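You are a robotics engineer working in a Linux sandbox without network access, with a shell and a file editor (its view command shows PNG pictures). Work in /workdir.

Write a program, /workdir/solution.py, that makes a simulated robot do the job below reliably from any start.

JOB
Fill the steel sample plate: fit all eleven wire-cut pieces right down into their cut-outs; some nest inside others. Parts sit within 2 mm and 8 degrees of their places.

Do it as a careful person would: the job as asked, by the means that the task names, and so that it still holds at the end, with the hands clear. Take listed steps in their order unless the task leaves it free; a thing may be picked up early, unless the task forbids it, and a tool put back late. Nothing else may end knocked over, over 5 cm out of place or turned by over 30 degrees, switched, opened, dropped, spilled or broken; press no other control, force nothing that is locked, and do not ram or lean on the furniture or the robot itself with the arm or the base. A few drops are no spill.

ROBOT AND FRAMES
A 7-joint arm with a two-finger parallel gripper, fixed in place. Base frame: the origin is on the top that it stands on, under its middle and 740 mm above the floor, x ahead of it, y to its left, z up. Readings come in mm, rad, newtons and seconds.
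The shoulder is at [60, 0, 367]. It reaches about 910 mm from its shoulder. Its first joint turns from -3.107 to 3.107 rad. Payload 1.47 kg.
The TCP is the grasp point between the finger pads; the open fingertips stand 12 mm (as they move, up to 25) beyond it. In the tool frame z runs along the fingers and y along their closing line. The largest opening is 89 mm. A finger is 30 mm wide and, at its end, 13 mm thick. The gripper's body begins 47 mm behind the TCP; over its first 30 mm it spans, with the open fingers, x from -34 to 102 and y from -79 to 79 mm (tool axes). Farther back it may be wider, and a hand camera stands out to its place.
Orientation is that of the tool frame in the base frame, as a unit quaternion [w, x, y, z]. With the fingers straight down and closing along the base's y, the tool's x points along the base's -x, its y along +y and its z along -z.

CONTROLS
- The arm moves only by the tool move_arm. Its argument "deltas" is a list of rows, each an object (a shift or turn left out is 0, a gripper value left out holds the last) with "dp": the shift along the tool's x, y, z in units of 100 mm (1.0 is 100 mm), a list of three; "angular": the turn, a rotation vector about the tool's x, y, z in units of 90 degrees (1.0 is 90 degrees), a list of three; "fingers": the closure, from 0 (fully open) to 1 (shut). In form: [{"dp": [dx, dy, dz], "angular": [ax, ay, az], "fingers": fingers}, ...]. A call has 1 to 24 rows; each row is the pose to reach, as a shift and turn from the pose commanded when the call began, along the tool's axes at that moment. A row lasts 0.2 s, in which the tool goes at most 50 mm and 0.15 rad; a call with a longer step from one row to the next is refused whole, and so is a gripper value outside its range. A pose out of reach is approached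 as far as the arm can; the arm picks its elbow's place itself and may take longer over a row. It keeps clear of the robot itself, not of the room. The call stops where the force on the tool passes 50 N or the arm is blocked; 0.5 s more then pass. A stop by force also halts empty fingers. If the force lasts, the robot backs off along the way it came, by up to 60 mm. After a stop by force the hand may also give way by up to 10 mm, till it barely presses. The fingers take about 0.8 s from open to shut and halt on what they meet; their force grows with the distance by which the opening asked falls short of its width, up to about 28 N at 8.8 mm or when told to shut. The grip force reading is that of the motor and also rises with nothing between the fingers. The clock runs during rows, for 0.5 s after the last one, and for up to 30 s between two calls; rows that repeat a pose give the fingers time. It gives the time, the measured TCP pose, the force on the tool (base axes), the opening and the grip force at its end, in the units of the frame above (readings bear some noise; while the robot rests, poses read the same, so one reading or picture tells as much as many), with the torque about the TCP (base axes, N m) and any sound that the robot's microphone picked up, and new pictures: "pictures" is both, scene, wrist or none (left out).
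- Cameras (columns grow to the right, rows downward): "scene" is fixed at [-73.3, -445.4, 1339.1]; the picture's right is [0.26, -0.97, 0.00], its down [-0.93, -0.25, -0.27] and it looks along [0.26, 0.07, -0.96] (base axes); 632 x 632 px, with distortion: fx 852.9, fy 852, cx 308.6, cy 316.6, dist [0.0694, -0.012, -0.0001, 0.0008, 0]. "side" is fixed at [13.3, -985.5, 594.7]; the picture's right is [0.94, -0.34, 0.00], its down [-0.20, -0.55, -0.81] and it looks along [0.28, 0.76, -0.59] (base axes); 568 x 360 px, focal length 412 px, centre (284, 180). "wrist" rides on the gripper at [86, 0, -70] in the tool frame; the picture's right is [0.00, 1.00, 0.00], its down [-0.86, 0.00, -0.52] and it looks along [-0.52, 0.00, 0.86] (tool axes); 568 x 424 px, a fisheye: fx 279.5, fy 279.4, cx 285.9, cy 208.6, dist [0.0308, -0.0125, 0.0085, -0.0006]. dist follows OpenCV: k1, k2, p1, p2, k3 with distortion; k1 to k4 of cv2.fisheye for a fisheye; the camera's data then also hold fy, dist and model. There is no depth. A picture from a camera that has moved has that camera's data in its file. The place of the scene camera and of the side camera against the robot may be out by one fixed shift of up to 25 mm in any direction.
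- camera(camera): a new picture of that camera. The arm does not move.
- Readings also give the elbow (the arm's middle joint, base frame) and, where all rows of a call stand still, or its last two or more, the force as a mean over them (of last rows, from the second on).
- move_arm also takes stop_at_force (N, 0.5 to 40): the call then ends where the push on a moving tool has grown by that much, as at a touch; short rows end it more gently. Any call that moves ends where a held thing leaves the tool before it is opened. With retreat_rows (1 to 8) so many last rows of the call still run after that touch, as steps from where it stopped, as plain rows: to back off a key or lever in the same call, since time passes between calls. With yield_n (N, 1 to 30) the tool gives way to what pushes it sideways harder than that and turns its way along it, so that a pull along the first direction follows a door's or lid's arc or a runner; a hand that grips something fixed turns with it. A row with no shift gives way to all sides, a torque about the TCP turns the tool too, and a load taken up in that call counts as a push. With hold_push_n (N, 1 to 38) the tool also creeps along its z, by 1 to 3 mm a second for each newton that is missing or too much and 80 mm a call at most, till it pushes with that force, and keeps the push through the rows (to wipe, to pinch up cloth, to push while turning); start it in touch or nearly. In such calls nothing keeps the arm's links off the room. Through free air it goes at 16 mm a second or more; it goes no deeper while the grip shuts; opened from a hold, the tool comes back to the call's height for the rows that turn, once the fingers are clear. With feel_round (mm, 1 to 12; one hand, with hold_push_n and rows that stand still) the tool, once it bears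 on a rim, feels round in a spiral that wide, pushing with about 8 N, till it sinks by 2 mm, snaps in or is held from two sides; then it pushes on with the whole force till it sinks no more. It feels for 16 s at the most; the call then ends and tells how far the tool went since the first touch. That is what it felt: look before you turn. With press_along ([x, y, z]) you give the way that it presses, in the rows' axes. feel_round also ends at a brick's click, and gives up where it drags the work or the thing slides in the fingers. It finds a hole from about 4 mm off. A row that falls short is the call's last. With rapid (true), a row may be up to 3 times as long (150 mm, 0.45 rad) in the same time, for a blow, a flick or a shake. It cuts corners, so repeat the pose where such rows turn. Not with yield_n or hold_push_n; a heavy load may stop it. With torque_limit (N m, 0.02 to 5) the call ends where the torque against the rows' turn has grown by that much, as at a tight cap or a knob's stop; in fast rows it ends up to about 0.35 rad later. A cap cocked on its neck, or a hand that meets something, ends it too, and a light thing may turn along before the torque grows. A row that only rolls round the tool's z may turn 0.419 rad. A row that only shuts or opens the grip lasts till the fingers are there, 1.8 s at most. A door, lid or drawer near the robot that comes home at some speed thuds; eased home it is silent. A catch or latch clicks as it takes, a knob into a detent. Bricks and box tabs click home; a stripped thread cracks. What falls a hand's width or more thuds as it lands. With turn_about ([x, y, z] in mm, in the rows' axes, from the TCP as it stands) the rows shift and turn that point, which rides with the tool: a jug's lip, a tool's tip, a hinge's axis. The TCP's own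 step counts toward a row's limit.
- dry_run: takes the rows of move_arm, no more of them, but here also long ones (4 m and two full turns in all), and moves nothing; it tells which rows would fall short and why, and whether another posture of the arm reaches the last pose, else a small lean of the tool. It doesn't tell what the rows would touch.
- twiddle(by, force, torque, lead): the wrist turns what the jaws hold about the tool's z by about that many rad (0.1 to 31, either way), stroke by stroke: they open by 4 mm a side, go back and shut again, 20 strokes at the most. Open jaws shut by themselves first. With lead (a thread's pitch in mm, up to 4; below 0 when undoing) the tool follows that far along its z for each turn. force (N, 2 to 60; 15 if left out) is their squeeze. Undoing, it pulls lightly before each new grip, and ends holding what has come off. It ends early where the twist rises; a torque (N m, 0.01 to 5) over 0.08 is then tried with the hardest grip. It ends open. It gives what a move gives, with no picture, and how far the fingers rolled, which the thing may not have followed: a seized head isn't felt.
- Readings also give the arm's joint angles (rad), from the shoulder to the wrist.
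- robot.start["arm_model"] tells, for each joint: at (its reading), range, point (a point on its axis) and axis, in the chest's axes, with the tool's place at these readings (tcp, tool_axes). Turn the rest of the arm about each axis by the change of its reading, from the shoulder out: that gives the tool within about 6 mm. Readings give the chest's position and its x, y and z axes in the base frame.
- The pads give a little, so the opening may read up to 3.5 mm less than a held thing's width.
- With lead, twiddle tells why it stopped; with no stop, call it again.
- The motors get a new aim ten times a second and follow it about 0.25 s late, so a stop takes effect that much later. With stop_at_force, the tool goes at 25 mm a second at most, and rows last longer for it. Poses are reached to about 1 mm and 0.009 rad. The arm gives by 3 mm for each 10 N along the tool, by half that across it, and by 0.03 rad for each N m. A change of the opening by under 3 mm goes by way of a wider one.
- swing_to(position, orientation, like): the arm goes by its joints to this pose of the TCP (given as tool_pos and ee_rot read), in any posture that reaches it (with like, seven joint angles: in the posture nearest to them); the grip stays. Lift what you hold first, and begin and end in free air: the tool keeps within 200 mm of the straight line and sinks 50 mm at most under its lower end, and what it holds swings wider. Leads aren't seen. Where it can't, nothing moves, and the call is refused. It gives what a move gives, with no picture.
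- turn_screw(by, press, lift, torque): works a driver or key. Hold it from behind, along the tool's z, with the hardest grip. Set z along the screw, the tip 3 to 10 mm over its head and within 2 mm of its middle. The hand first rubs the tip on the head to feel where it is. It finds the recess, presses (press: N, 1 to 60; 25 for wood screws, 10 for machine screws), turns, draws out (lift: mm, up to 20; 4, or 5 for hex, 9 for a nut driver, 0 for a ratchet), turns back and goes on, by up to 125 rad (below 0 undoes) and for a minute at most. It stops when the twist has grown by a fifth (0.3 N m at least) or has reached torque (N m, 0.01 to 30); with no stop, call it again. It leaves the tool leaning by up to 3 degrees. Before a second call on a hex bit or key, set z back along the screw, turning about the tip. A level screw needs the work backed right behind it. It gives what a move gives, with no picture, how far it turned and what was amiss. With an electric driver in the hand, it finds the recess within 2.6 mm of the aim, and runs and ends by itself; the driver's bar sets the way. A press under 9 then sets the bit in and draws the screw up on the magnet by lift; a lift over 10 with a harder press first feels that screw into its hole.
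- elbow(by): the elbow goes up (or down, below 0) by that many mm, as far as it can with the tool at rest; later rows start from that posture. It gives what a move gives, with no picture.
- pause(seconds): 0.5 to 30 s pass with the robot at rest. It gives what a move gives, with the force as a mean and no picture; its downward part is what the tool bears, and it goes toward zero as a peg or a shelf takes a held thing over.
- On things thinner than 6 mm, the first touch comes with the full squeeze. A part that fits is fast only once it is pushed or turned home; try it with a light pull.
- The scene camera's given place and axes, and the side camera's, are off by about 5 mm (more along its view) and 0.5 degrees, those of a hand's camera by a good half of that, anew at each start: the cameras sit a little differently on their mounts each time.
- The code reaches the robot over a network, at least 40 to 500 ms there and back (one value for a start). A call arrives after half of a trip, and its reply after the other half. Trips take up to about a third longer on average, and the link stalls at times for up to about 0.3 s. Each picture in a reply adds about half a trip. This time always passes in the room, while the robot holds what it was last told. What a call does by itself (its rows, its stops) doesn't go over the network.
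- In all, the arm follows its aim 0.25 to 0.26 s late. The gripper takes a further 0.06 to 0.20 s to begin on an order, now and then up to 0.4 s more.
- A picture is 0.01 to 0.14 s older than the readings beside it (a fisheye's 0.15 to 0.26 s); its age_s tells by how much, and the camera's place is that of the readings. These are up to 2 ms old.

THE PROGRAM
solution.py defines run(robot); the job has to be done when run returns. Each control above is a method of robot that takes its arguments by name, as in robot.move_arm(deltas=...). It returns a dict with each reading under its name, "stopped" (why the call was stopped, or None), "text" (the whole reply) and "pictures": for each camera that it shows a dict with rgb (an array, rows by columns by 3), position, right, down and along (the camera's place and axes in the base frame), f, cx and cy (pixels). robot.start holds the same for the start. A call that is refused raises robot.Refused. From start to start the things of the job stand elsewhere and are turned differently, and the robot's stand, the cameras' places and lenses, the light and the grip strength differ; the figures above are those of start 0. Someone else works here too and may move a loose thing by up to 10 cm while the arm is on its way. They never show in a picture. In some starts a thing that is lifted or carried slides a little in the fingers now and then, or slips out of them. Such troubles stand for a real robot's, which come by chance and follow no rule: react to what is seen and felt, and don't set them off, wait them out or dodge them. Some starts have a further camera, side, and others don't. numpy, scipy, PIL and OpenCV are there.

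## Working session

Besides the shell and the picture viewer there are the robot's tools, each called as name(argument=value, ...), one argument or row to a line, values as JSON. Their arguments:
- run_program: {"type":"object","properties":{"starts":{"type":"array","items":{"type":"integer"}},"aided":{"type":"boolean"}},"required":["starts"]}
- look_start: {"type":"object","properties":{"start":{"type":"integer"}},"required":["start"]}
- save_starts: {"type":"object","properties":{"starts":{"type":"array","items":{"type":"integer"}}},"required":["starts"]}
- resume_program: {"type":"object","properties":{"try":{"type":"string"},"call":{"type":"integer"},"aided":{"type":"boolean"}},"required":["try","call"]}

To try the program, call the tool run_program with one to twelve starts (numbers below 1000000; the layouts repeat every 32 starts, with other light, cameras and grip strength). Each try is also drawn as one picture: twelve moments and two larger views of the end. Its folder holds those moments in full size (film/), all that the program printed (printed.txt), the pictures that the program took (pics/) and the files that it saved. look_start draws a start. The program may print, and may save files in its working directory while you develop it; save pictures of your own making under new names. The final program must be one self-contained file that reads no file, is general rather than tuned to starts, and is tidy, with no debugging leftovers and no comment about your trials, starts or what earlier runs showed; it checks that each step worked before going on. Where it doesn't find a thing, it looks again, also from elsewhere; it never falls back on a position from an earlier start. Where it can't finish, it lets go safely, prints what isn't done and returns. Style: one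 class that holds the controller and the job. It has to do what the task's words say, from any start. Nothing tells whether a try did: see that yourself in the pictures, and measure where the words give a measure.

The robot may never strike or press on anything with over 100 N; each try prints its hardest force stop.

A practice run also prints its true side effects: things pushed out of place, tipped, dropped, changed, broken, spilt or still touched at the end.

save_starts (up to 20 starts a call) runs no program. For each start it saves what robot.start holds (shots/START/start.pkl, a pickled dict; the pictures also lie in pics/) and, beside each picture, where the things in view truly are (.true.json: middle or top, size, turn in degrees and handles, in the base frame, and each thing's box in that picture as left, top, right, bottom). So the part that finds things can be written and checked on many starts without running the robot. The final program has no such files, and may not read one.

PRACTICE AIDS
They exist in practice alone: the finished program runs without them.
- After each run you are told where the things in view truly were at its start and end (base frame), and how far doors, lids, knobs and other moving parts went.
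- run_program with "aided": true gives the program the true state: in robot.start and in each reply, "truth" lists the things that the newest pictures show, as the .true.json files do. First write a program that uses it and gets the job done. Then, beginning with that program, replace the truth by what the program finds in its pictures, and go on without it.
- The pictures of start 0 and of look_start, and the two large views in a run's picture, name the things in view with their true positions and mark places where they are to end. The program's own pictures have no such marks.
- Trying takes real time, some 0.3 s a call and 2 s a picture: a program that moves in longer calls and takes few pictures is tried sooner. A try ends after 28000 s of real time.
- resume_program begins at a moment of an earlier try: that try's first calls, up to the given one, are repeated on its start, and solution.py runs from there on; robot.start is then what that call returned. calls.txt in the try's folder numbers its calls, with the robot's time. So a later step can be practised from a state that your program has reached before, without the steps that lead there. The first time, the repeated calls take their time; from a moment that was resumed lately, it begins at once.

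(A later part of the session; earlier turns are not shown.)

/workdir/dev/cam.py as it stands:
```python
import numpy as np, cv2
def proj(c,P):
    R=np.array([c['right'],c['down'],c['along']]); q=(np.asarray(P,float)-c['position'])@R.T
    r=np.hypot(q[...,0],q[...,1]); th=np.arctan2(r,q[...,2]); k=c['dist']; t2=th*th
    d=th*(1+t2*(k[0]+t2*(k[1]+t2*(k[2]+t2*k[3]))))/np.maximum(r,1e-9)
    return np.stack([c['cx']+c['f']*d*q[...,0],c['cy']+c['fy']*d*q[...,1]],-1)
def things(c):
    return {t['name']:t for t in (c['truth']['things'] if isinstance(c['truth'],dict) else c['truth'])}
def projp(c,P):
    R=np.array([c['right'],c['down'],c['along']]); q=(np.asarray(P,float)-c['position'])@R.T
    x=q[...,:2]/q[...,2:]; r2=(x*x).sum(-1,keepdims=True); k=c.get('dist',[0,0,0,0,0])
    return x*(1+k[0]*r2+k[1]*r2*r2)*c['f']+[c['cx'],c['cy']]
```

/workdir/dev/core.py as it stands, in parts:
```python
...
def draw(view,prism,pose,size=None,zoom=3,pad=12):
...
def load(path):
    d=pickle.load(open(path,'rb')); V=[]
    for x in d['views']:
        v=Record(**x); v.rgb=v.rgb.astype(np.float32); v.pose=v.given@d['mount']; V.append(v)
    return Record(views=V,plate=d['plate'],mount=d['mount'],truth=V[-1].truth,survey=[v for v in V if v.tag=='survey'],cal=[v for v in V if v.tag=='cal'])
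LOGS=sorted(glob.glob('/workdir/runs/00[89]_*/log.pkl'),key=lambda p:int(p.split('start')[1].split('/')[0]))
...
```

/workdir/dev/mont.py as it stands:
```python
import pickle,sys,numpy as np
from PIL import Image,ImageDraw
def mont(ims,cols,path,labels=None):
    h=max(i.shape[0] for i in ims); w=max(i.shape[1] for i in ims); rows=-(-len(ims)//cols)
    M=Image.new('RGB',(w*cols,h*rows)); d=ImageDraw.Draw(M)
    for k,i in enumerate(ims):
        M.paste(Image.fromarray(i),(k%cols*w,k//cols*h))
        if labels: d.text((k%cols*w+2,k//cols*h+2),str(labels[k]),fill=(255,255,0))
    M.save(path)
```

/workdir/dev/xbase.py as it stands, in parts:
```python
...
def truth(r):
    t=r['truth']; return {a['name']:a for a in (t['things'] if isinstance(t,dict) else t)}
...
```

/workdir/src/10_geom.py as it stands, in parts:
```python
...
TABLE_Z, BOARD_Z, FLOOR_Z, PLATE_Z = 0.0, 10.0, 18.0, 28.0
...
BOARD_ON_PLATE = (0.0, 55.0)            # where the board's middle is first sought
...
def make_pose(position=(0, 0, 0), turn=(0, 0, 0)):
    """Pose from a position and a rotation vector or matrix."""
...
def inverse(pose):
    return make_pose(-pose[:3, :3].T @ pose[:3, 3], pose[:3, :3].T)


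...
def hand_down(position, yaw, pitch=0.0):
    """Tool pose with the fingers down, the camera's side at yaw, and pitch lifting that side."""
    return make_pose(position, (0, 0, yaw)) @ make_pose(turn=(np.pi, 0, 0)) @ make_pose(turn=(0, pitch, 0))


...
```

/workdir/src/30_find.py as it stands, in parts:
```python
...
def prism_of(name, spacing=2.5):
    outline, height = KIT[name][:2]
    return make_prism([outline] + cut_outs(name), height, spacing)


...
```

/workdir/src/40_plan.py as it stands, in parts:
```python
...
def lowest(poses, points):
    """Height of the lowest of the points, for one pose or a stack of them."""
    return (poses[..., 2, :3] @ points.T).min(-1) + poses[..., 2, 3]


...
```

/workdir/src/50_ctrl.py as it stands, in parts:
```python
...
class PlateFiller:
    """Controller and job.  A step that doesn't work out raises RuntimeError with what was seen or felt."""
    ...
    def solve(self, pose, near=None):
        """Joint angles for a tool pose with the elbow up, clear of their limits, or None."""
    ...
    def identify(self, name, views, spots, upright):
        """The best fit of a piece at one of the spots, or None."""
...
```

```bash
                    gap = self.room(tools[k], grasps.width[k], APPROACH_PLAY, points)
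                    if gap > 1.2:
                        best[attitude] = max(best.get(attitude, ()), (merit[k] + 0.6 * min(gap, 5), k))
            options = []
            for score, k in sorted(best.values(), reverse=True):
                if (options and score < max(options)[0] - 3) or not self.reaches(tools[k], grasps.width[k]):
                    continue
                ranked = []
                for number, goal in enumerate(self.goals(name, step, grasps.poses[k], spots)):
                    gap = self.room(goal @ grasps.poses[k], grasps.width[k], RELEASE_PLAY, points)
                    first, last = roll_of(tools[k]), roll_of(goal @ grasps.poses[k])
                    if gap > 1:
                        ranked.append((score + 0.6 * min(gap - 5, 0) - 0.5 * abs(last - first) - 0.02 * number
                                       - 0.1 * (first ** 2 + last ** 2), k, number, goal))
                options += list(islice((option for option in sorted(ranked, reverse=True)
                                        if self.reaches(option[3] @ grasps.poses[k], grasps.width[k])), 1))
            if options:
                _, k, _, goal = max(options)
                return Record(name=name, step=step, grasp=grasps.poses[k], width=grasps.width[k], goal=goal)
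        return None

    # ------------------------------------------------------------ handling

    def pick(self, plan):
        name, opening = plan.name, plan.width + APPROACH_PLAY
        piece = self.poses[name]
        self.set_opening(opening)
        self.travel(backed_off(piece @ plan.grasp, self.load()))
        fit = fit_pose(prism_of(name), piece, [self.look()], (6, 4, 3, 2), FLAT if tilt_of(piece) < 0.02 else SLIDING,
                       self.others(name, piece[:3, 3]))
        if fit.quality < 0.5 or pose_gap(name, fit.pose, piece) > 4:
            raise RuntimeError("it doesn't show where it was")
        self.poses[name] = fit.pose
        tool = fit.pose @ plan.grasp
        self.move(backed_off(tool, self.load()))
        if not self.move(tool, step=4, stop_at_force=6) and self.tool()[2, 3] > tool[2, 3] + 3:
            raise RuntimeError("the fingers met something on their way down")
        self.set_opening(0)
        if not -4 < self.reading["width"] - plan.width < 2:
            self.set_opening(opening)
            raise RuntimeError("the fingers didn't close to its width")
        miss = inverse(tool) @ self.tool()
        grasp = plan.grasp @ make_pose(miss[:3, 3] * (1, 0, 1), turn_of(miss) * (0, 1, 0))
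        self.held = Record(name=name, width=plan.width, grasp=grasp, origin=fit.pose)
        self.back_off()

    def sense_grasp(self, view):
        """See how the held piece sits between the pads."""
        local = Record(**{**vars(view), "pose": inverse(view.hand) @ view.pose})
        prism, piece = prism_of(self.held.name), inverse(self.held.grasp)
        fit = fit_pose(prism, piece, [local], (4, 3, 2, 2), SLIDING)
        slid = max((fit_pose(prism, shifted(piece, UP * down), [local], (6, 4, 3, 2), PINCHED) for down in (0, 4)),
                   key=lambda found: found.support)
        if slid.quality > fit.quality + 0.15:
            fit = slid
        if fit.quality < 0.45:
            raise RuntimeError("it doesn't sit in the fingers as it was gripped")
        self.held.grasp = inverse(fit.pose)

    def let_go(self):
        name, width = self.held.name, self.reading["width"]
        self.held = None
        self.set_opening(width + RELEASE_PLAY)
        self.back_off()

    def set_down(self, goal):
        """Lower the held piece until something bears it, and leave it there."""
        tool = goal @ self.held.grasp
        self.travel(backed_off(tool, self.load()))
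        if self.move(shifted(tool, 5 * UP), step=4, stop_at_force=5):
            self.move(shifted(tool, -3 * UP), step=1.2, stop_at_force=4)
        self.let_go()

    def insert(self, name, seat):
        """Bring the held piece over its cut-out, line it up by sight, and feel it down to the floor."""
        host = KIT[name][4]
        depth = (PLATE_Z - FLOOR_Z) if host == "plate" else KIT[host][1]
        self.travel(backed_off(seat @ self.held.grasp, self.load()))
        for twist in np.radians((0, 0, 3, -3)):
            self.move(shifted(seat @ self.held.grasp, (depth + 8) * UP), step=4, stop_at_force=6)
            view = self.look()
            self.sense_grasp(view)
            plate = fit_pose(PLATE, self.plate, [view], (4, 3, 2), SLIDING, self.others(None, seat[:3, 3])[1:])
            tool = shifted(seat, plate.pose[:3, 3] - self.plate[:3, 3]) @ make_pose(turn=(0, 0, twist)) @ self.held.grasp
            self.move(shifted(tool, (depth + 3) * UP), step=3)
            self.move(shifted(tool, -3 * UP), step=1.5, stop_at_force=8)
            if self.tool()[2, 3] > tool[2, 3] + 1:
                self.send([self.aim] * 3, hold_push_n=12, feel_round=3)
            if self.tool()[2, 3] < tool[2, 3] + 4:
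                self.let_go()
                if not self.is_seated(name, [self.look()]):
                    raise RuntimeError("it doesn't show right down in its cut-out")
                self.poses[name] = seat
                self.seated.add(name)
                return
        raise RuntimeError("it didn't go into its cut-out")

    def recover(self, name):
        """After a failed step: put back what the hand holds, and get clear."""
        self.astray.add(name)
        self.back_off()
        if self.held:
            self.set_down(self.held.origin)

    def work_on(self, name):
        """Take steps with a piece until it is seated, or there is none that could be taken."""
        for _ in range(6):
            try:
                if name in self.astray:
                    self.seek(name)
                if tilt_of(self.poses[name]) > 0.02:
                    self.inspect(name)
                plan = self.plan(name)
                if not plan:
                    print(f"{name}: no room to grip it")
                    return
                self.pick(plan)
                if plan.step == "seat":
                    return self.insert(name, plan.goal)
                self.set_down(plan.goal)
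                self.astray.add(name)
            except (RuntimeError, self.robot.Refused) as trouble:
                print(f"{name}: {trouble}")
                self.recover(name)

    def fill(self):
        self.calibrate()
        self.survey(80)
        for _ in range(3):
            for name in KIT:
                if name not in self.seated and KIT[name][4] in self.seated | {"plate"}:
                    self.work_on(name)
            views = self.look_round_plate(self.plate)
            for name in [name for name in self.seated if not self.is_seated(name, views)]:
                print(f"{name}: no longer shows right down in its cut-out")
                self.seated.remove(name)
                self.astray.add(name)
            if len(self.seated) == len(KIT):
                break
        self.move(raised(self.aim))


def run(robot):
    PlateFiller(robot).fill()
E
python3 - <<'E'
def sub(f,a,b):
    s=open(f).read(); assert s.count(a)==1,(f,a,s.count(a)); open(f,'w').write(s.replace(a,b))
sub('/workdir/src/40_plan.py','''def stand_gap(poses, opening):
    return min(box_distance(apply(pose, hand_cloud(round(opening))), *STAND).min() for pose in poses)''','''def stand_gap(poses, points):
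    return min(box_distance(apply(pose, points), *STAND).min() for pose in poses)''')
sub('/workdir/src/40_plan.py','''def pinches(outline):''','''def tip_height(tools, widths):
    """Height of the fingertips' lowest corner, for stacks of poses and openings."""
    return (tools[:, 2, 3] + tools[:, 2, 2] * finger_reach(widths)
            - np.abs(tools[:, 2, 0]) * PAD_HALF - np.abs(tools[:, 2, 1]) * (widths / 2 + 13))


def pinches(outline):''')
sub('/workdir/src/10_geom.py','from functools import lru_cache\n','from functools import lru_cache\nfrom itertools import islice\n')
E
cat > dev/t7.py <<'E'
from core import *
start=pickle.load(open('/workdir/shots/0/start.pkl','rb'))
class R: pass
R.start=start
for f in LOGS[int(sys.argv[1])::2]:
    D=load(f); c=PlateFiller(R); c.plate=D.plate; c.board=c.plate @ make_pose((*BOARD_ON_PLATE, BOARD_Z / 2 - c.plate[2, 3]))
    V=D.cal[:1]+D.survey; it=iter([[v] for v in V]+[[]]*5); c.look_at=lambda *a:next(it)
    b0=c.board; t=time.time(); c.survey(80); print(f.split('/')[-2],'%.0fs'%(time.time()-t),'astray',c.astray,'board',c.board[:3,3]-b0[:3,3],np.degrees(yaw_of(c.board)-yaw_of(b0)))
    for n in KIT:
        if n in c.astray: continue
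        T=D.truth[n]; e=np.linalg.norm(apply(c.poses[n],bbox_mid(n))-T['centre'])
        t=time.time(); p=c.plan(n); t=time.time()-t
        if p is None: print('   ',n,'NO PLAN',T['tilt'],'%.1fs'%t); continue
        a=c.poses[n]@p.grasp; b=p.goal@p.grasp
        if e>2.5 or p.step!='seat' or t>2 or abs(np.degrees(tilt_of(c.poses[n]))-T['tilt'])>4:
            print('    %-14s err %.1f tilt %d/%d %s w%.1f pick tilt %.0f roll %.1f -> tilt %.0f roll %.1f goal tilt %.0f r%.0f  %.1fs'%(n,e,T['tilt'],np.degrees(tilt_of(c.poses[n])),p.step,p.width,np.degrees(tilt_of(a)),roll_of(a),np.degrees(tilt_of(b)),roll_of(b),np.degrees(tilt_of(p.goal)),reach_of(b[:3,3]),t))
E
cd dev; export OMP_NUM_THREADS=1 OPENBLAS_NUM_THREADS=1; (timeout 550 python3 t7.py 0 > /tmp/a0.txt 2>&1 & timeout 550 python3 t7.py 1 > /tmp/a1.txt 2>&1; wait); cat /tmp/a0.txt /tmp/a1.txt
```

```text
009_start4 19s astray set() board [ 0.18 -0.55 -0.  ] -0.008001014783112204
    gear           err 1.7 tilt 0/0 seat w50.7 pick tilt 0 roll -0.6 -> tilt 0 roll -0.4 goal tilt 0 r250  2.6s
    lobed cam      err 1.7 tilt 16/16 stand w47.7 pick tilt 20 roll -0.9 -> tilt 32 roll -0.8 goal tilt 0 r319  23.1s
    tee piece      err 1.1 tilt 0/0 stand w30.0 pick tilt 12 roll 0.3 -> tilt 12 roll 0.0 goal tilt 0 r422  13.7s
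    fir tree root  err 0.5 tilt 0/0 stand w32.0 pick tilt 12 roll -0.3 -> tilt 12 roll 0.0 goal tilt 0 r315  10.8s
    octagon sleeve err 1.2 tilt 90/89 stand w26.8 pick tilt 35 roll -0.3 -> tilt 55 roll -1.6 goal tilt 0 r428  2.2s
    round pin      err 1.8 tilt 0/0 seat w13.9 pick tilt 0 roll 0.1 -> tilt 0 roll -0.1 goal tilt 0 r250  4.4s
008_start7 14s astray set() board [ 0.8  -0.29 -0.  ] 0.2609013232424281
    gear           err 1.5 tilt 0/0 seat w50.7 pick tilt 0 roll -0.4 -> tilt 0 roll -0.5 goal tilt 0 r322  2.5s
    lobed cam      err 7.2 tilt 0/0 seat w47.7 pick tilt 0 roll 1.0 -> tilt 0 roll 0.3 goal tilt 0 r369  0.5s
    star           err 3.5 tilt 26/24 seat w32.4 pick tilt 25 roll 0.1 -> tilt 0 roll 0.3 goal tilt 0 r364  1.3s
    octagon sleeve err 1.4 tilt 0/0 stand w26.8 pick tilt 32 roll -0.0 -> tilt 32 roll 0.0 goal tilt 0 r327  21.6s
    round pin      err 1.0 tilt 0/0 seat w13.9 pick tilt 0 roll -0.2 -> tilt 0 roll 0.0 goal tilt 0 r322  3.4s
009_start11 13s astray set() board [-0.45  0.21 -0.  ] -359.8844537007287
    lobed cam      err 0.6 tilt 15/14 stand w47.7 pick tilt 12 roll -0.1 -> tilt 22 roll -0.0 goal tilt 0 r398  17.5s
    cross          err 1.2 tilt 0/0 stand w25.5 pick tilt 32 roll 0.5 -> tilt 32 roll 0.0 goal tilt 0 r326  27.3s
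    round pin NO PLAN 90 0.4s
008_start15 13s astray set() board [ 0.63 -0.77 -0.  ] 0.11864226377041417
    gear           err 1.5 tilt 0/0 seat w50.7 pick tilt 0 roll 0.1 -> tilt 0 roll 0.3 goal tilt 0 r321  2.2s
    lobed cam      err 5.6 tilt 0/0 stand w47.7 pick tilt 22 roll -0.0 -> tilt 22 roll 0.0 goal tilt 0 r356  13.5s
    flatted disc NO PLAN 90 19.3s
    cross          err 1.6 tilt 90/88 turn w25.5 pick tilt 3 roll -0.4 -> tilt 3 roll -2.3 goal tilt 89 r347  1.2s
    round pin      err 1.6 tilt 0/0 seat w13.9 pick tilt 0 roll -0.2 -> tilt 0 roll 0.0 goal tilt 0 r321  4.5s
008_start20 14s astray set() board [-0.25 -0.01 -0.  ] 0.05184914713193052
    lobed cam      err 7.0 tilt 0/0 seat w47.7 pick tilt 0 roll -0.7 -> tilt 0 roll -0.2 goal tilt 0 r412  0.6s
    fir tree root  err 1.6 tilt 90/89 turn w32.0 pick tilt 18 roll 0.8 -> tilt 18 roll -2.3 goal tilt 89 r493  1.2s
    hexagon        err 0.8 tilt 90/88 stand w24.0 pick tilt 36 roll -1.4 -> tilt 55 roll -1.7 goal tilt 0 r408  1.2s
    round pin      err 0.7 tilt 0/0 seat w13.9 pick tilt 0 roll 0.0 -> tilt 0 roll -0.2 goal tilt 0 r458  4.0s
009_start22 13s astray {'hexagon'} board [-0.03 -0.19 -0.  ] 0.0808742886973867
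    lobed cam      err 6.9 tilt 15/14 seat w47.7 pick tilt 15 roll -0.3 -> tilt 0 roll 0.1 goal tilt 0 r301  0.4s
    tee piece      err 1.2 tilt 0/0 stand w29.0 pick tilt 12 roll -0.3 -> tilt 12 roll 0.0 goal tilt 0 r318  15.5s
    cross          err 1.3 tilt 90/89 stand w27.0 pick tilt 25 roll -0.8 -> tilt 55 roll -1.6 goal tilt 10 r413  1.7s
    round pin      err 1.0 tilt 0/0 seat w13.9 pick tilt 0 roll 0.1 -> tilt 0 roll -0.0 goal tilt 0 r336  3.5s
009_start27 15s astray set() board [-0.11 -0.16 -0.  ] 0.13835724751976855
    gear           err 0.9 tilt 0/0 stand w50.7 pick tilt 12 roll 0.1 -> tilt 12 roll 0.0 goal tilt 0 r321  31.4s
    lobed cam      err 7.1 tilt 17/16 seat w47.7 pick tilt 17 roll -0.5 -> tilt 0 roll -0.4 goal tilt 0 r413  0.6s
    cross          err 1.1 tilt 90/89 stand w27.0 pick tilt 36 roll -0.7 -> tilt 55 roll -1.6 goal tilt 0 r502  1.7s
    round pin      err 1.1 tilt 0/0 seat w13.9 pick tilt 0 roll 0.1 -> tilt 0 roll -0.1 goal tilt 0 r469  3.6s
009_start31 17s astray set() board [-0.27 -0.05 -0.  ] -0.01629722645242762
    gear           err 0.8 tilt 0/0 stand w50.7 pick tilt 12 roll -0.4 -> tilt 12 roll 0.0 goal tilt 0 r332  26.8s
    lobed cam      err 6.3 tilt 22/22 stand w47.7 pick tilt 13 roll -0.2 -> tilt 22 roll -0.0 goal tilt 0 r478  15.5s
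    flatted disc   err 1.4 tilt 90/89 turn w27.9 pick tilt 3 roll -0.7 -> tilt 3 roll -2.3 goal tilt 90 r387  2.8s
    hexagon        err 1.0 tilt 90/89 stand w24.0 pick tilt 35 roll -0.6 -> tilt 55 roll 0.0 goal tilt 0 r498  0.9s
    round pin      err 0.9 tilt 0/0 seat w13.9 pick tilt 0 roll -0.0 -> tilt 0 roll 0.2 goal tilt 0 r469  4.2s
008_start6 16s astray {'hexagon'} board [ 0.16  0.12 -0.  ] -0.0876876606562779
    gear           err 1.1 tilt 0/0 stand w50.7 pick tilt 12 roll -0.2 -> tilt 12 roll 0.0 goal tilt 0 r342  30.2s
    star           err 2.6 tilt 0/0 seat w32.4 pick tilt 0 roll -0.0 -> tilt 0 roll 0.1 goal tilt 0 r493  1.2s
    round pin      err 0.6 tilt 0/0 seat w13.9 pick tilt 0 roll -0.2 -> tilt 0 roll -0.0 goal tilt 0 r444  3.9s
009_start10 18s astray set() board [ 0.02 -0.38 -0.  ] 0.1702230463405987
    lobed cam      err 7.7 tilt 0/0 seat w47.7 pick tilt 0 roll 1.0 -> tilt 0 roll 0.1 goal tilt 0 r282  0.3s
    star           err 2.9 tilt 0/0 seat w32.4 pick tilt 0 roll -0.0 -> tilt 0 roll -0.3 goal tilt 0 r376  0.7s
    tee piece      err 1.7 tilt 0/0 stand w29.0 pick tilt 22 roll -1.1 -> tilt 22 roll -0.8 goal tilt 0 r334  14.9s
    fir tree root  err 1.4 tilt 90/89 turn w32.0 pick tilt 24 roll 0.3 -> tilt 24 roll 2.3 goal tilt 89 r492  0.6s
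    cross          err 1.4 tilt 0/0 stand w25.5 pick tilt 12 roll -0.7 -> tilt 12 roll -0.8 goal tilt 0 r332  42.3s
    round pin      err 0.9 tilt 0/0 seat w13.9 pick tilt 0 roll 1.0 -> tilt 0 roll 1.0 goal tilt 0 r317  4.1s
009_start13 10s astray set() board [ 0.01  0.12 -0.  ] 0.00942149272142982
    gear           err 0.5 tilt 0/0 stand w50.7 pick tilt 22 roll -0.1 -> tilt 22 roll 0.0 goal tilt 0 r320  24.0s
    flatted disc   err 2.2 tilt 90/89 turn w27.9 pick tilt 4 roll 2.2 -> tilt 4 roll 0.8 goal tilt 89 r377  5.4s
    round pin      err 0.6 tilt 0/0 seat w13.9 pick tilt 0 roll 0.1 -> tilt 0 roll -0.0 goal tilt 0 r445  5.2s
009_start16 15s astray set() board [-0.16  0.31 -0.  ] 0.054877171836661125
    gear           err 1.3 tilt 0/0 stand w50.7 pick tilt 22 roll 0.1 -> tilt 22 roll 0.0 goal tilt 0 r361  22.4s
    lobed cam      err 7.3 tilt 16/15 seat w47.7 pick tilt 15 roll -0.7 -> tilt 0 roll -0.2 goal tilt 0 r411  0.4s
    flatted disc   err 2.1 tilt 90/89 turn w27.9 pick tilt 1 roll 0.8 -> tilt 1 roll 2.3 goal tilt 90 r407  2.0s
    round pin      err 0.8 tilt 0/0 seat w13.9 pick tilt 0 roll 0.1 -> tilt 0 roll 0.1 goal tilt 0 r457  3.4s
009_start21 15s astray set() board [ 0.22  0.22 -0.  ] -0.022384326030834168
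    lobed cam      err 6.1 tilt 16/15 seat w47.7 pick tilt 15 roll -0.2 -> tilt 0 roll 0.7 goal tilt 0 r392  0.5s
    star           err 0.6 tilt 0/0 stand w32.4 pick tilt 22 roll 1.2 -> tilt 22 roll 0.8 goal tilt 0 r325  13.8s
    flatted disc   err 0.4 tilt 90/89 stand w27.9 pick tilt 26 roll -0.7 -> tilt 55 roll -0.8 goal tilt 10 r528  1.3s
    round pin      err 0.9 tilt 0/0 seat w13.9 pick tilt 0 roll -0.2 -> tilt 0 roll -0.0 goal tilt 0 r445  3.8s
009_start24 11s astray set() board [ 0.12 -0.01 -0.  ] -0.03873562250954417
    lobed cam      err 5.6 tilt 0/0 seat w47.7 pick tilt 0 roll 0.3 -> tilt 0 roll -0.3 goal tilt 0 r394  0.4s
    flatted disc   err 1.7 tilt 90/88 stand w27.9 pick tilt 57 roll -1.4 -> tilt 32 roll -1.5 goal tilt 0 r371  0.3s
009_start28 9s astray set() board [ 0.14  0.14 -0.  ] 0.035714573750598805
    lobed cam      err 6.0 tilt 0/0 seat w47.7 pick tilt 0 roll 0.4 -> tilt 0 roll -0.7 goal tilt 0 r256  0.4s
    star           err 3.2 tilt 0/0 seat w32.4 pick tilt 0 roll 0.5 -> tilt 0 roll -0.0 goal tilt 0 r325  0.8s
    flatted disc   err 1.3 tilt 90/89 turn w27.9 pick tilt 3 roll -0.2 -> tilt 3 roll -2.3 goal tilt 90 r388  0.9s
    round pin      err 1.2 tilt 0/0 seat w13.9 pick tilt 0 roll -0.0 -> tilt 0 roll 0.0 goal tilt 0 r268  3.5s
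009_start32 15s astray set() board [ 0.2 -0.  -0. ] -0.09605170507290836
    gear           err 0.8 tilt 0/0 seat w50.7 pick tilt 0 roll -0.0 -> tilt 0 roll 0.2 goal tilt 0 r469  2.0s
    lobed cam      err 6.1 tilt 0/0 seat w47.7 pick tilt 0 roll -0.4 -> tilt 0 roll -0.4 goal tilt 0 r413  0.6s
    fir tree root  err 1.1 tilt 90/89 turn w32.0 pick tilt 17 roll 0.1 -> tilt 17 roll -2.3 goal tilt 89 r454  1.0s
    hexagon        err 0.9 tilt 0/0 stand w20.8 pick tilt 12 roll -0.0 -> tilt 12 roll 0.0 goal tilt 0 r397  16.5s
    round pin      err 0.7 tilt 0/0 seat w13.9 pick tilt 0 roll -0.1 -> tilt 0 roll 0.2 goal tilt 0 r469  3.4s
```

```bash
cd /workdir/dev; export OMP_NUM_THREADS=1 OPENBLAS_NUM_THREADS=1; cat > t8.py <<'E'
from core import *
start=pickle.load(open('/workdir/shots/0/start.pkl','rb'))
class R: pass
R.start=start
c=PlateFiller(R); print(c.arm['range'].T); print(c.arm['point'])
for r in (100,140,170,185,200,215,230,260,600,650,700,720,750):
    print(r,[ (lambda j: None if j is None else np.round(j[[1,3,5]],2))(c.solve(hand_down((60+r,0,z),0))) for z in (35,48,90,150)])
E
python3 t8.py
```

```text
[[-3.05 -2.02 -3.05 -0.05 -3.05 -1.66 -3.05]
 [ 3.05  2.06  3.05  3.16  3.05  3.11  3.05]]
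[[  60.     0.     0. ]
 [  60.     0.     0. ]
 [  85.8  -27.9  290.6]
 [ 130.7  -54.3  284. ]
 [ 406.2 -211.5  133.2]
 [ 406.2 -211.5  133.2]
 [ 472.6 -248.4   36.2]]
100 [None, None, None, None]
140 [None, None, None, None]
170 [None, None, None, None]
185 [None, None, None, None]
200 [array([ 0.29,  3.1 , -0.25]), None, None, None]
215 [array([ 0.29,  3.06, -0.21]), array([ 0.19,  3.08, -0.13]), None, None]
230 [array([ 0.29,  3.02, -0.17]), array([ 0.2 ,  3.04, -0.1 ]), array([-0.09,  3.08,  0.15]), array([-0.48,  3.08,  0.54])]
260 [array([ 0.31,  2.93, -0.09]), array([ 0.23,  2.94, -0.04]), array([-0.01,  2.98,  0.17]), array([-0.34,  2.98,  0.5 ])]
600 [array([0.88, 1.63, 0.63]), array([0.85, 1.64, 0.65]), array([0.76, 1.66, 0.72]), array([0.65, 1.66, 0.83])]
650 [array([1.03, 1.33, 0.78]), array([1.01, 1.34, 0.79]), array([0.92, 1.37, 0.85]), array([0.81, 1.37, 0.96])]
700 [array([1.27, 0.89, 0.99]), array([1.23, 0.91, 1.  ]), array([1.14, 0.95, 1.05]), array([1.05, 0.95, 1.14])]
720 [None, array([1.45, 0.5 , 1.19]), array([1.32, 0.63, 1.2 ]), array([1.22, 0.63, 1.29])]
750 [None, None, None, None]
```

```bash
cd /workdir/dev; export OMP_NUM_THREADS=1 OPENBLAS_NUM_THREADS=1; cat > t8.py <<'E'
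from core import *
start=pickle.load(open('/workdir/shots/0/start.pkl','rb'))
class R: pass
R.start=start
ims=[];lab=[]
for s,n in ((11,'round pin'),(15,'flatted disc'),(6,'hexagon'),(22,'hexagon')):
    f=[f for f in LOGS if f'start{s}/' in f][0]
    D=load(f); c=PlateFiller(R); c.plate=D.plate; c.board=c.plate @ make_pose((*BOARD_ON_PLATE, BOARD_Z / 2 - c.plate[2, 3]))
    V=[v for v in D.views if v.tag==n]; T=D.truth[n]
    fit=c.identify(n,V,[np.array(T['centre'])],False); P=fit.pose; L=inverse(c.board)@P
    print(s,n,T,fit.quality,P[:3,3],'local',L[:3,3],'axis',L[:3,2],'y',L[:3,1],'axis base',P[:3,2],'lowest',lowest(P,prism_of(n).corners))
    for v in V: ims.append(draw(v,prism_of(n),P,size=160,zoom=2)); lab.append(f'{s} {n}')
mont(ims,6,'/workdir/pics/a0.png',lab)
E
python3 t8.py
```

```text
11 round pin {'name': 'round pin', 'centre': [253.0, 447.0, 7.0], 'size': [14.0, 14.0, 42.0], 'yaw': 57.0, 'tilt': 90, 'foot_top_z': [-3.0, 17.0]} 0.8059731117031643 [251.94 447.3    7.24] local [  77.4  -167.6     2.24] axis [ 0.84 -0.55 -0.  ] y [ 0.55  0.84 -0.03] axis base [-0.83  0.55 -0.  ] lowest 0.13933894140688352
15 flatted disc {'name': 'flatted disc', 'centre': [458.0, 82.0, 12.0], 'size': [28.0, 22.0, 22.0], 'yaw': -93.0, 'tilt': 90, 'foot_top_z': [-6.0, 29.0]} 0.7900127863001821 [459.01  79.27  14.43] local [-189.64 -179.14    9.43] axis [-0.03 -1.   -0.02] y [ 0.71 -0.01 -0.7 ] axis base [ 1.   -0.04 -0.02] lowest 0.16675452651831613
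6 hexagon {'name': 'hexagon', 'centre': [326.0, 312.0, 11.0], 'size': [21.0, 24.0, 32.0], 'yaw': -128.0, 'tilt': 90, 'foot_top_z': [0.0, 21.0]} 0.8701050962761055 [324.85 312.04  10.65] local [ 320.   -171.87    5.65] axis [ 0.62 -0.79 -0.  ] y [0.79 0.62 0.03] axis base [ 0.12  0.99 -0.  ] lowest 0.033218618545122425
22 hexagon {'name': 'hexagon', 'centre': [357.0, 280.0, 11.0], 'size': [21.0, 24.0, 32.0], 'yaw': 112.0, 'tilt': 90, 'foot_top_z': [-5.0, 26.0]} 0.830889340713989 [355.76 279.69  10.95] local [ 126.19 -170.79    5.95] axis [-0.4  -0.92 -0.  ] y [ 0.92 -0.4  -0.01] axis base [ 0.93  0.37 -0.  ] lowest 0.48988690675889046
```

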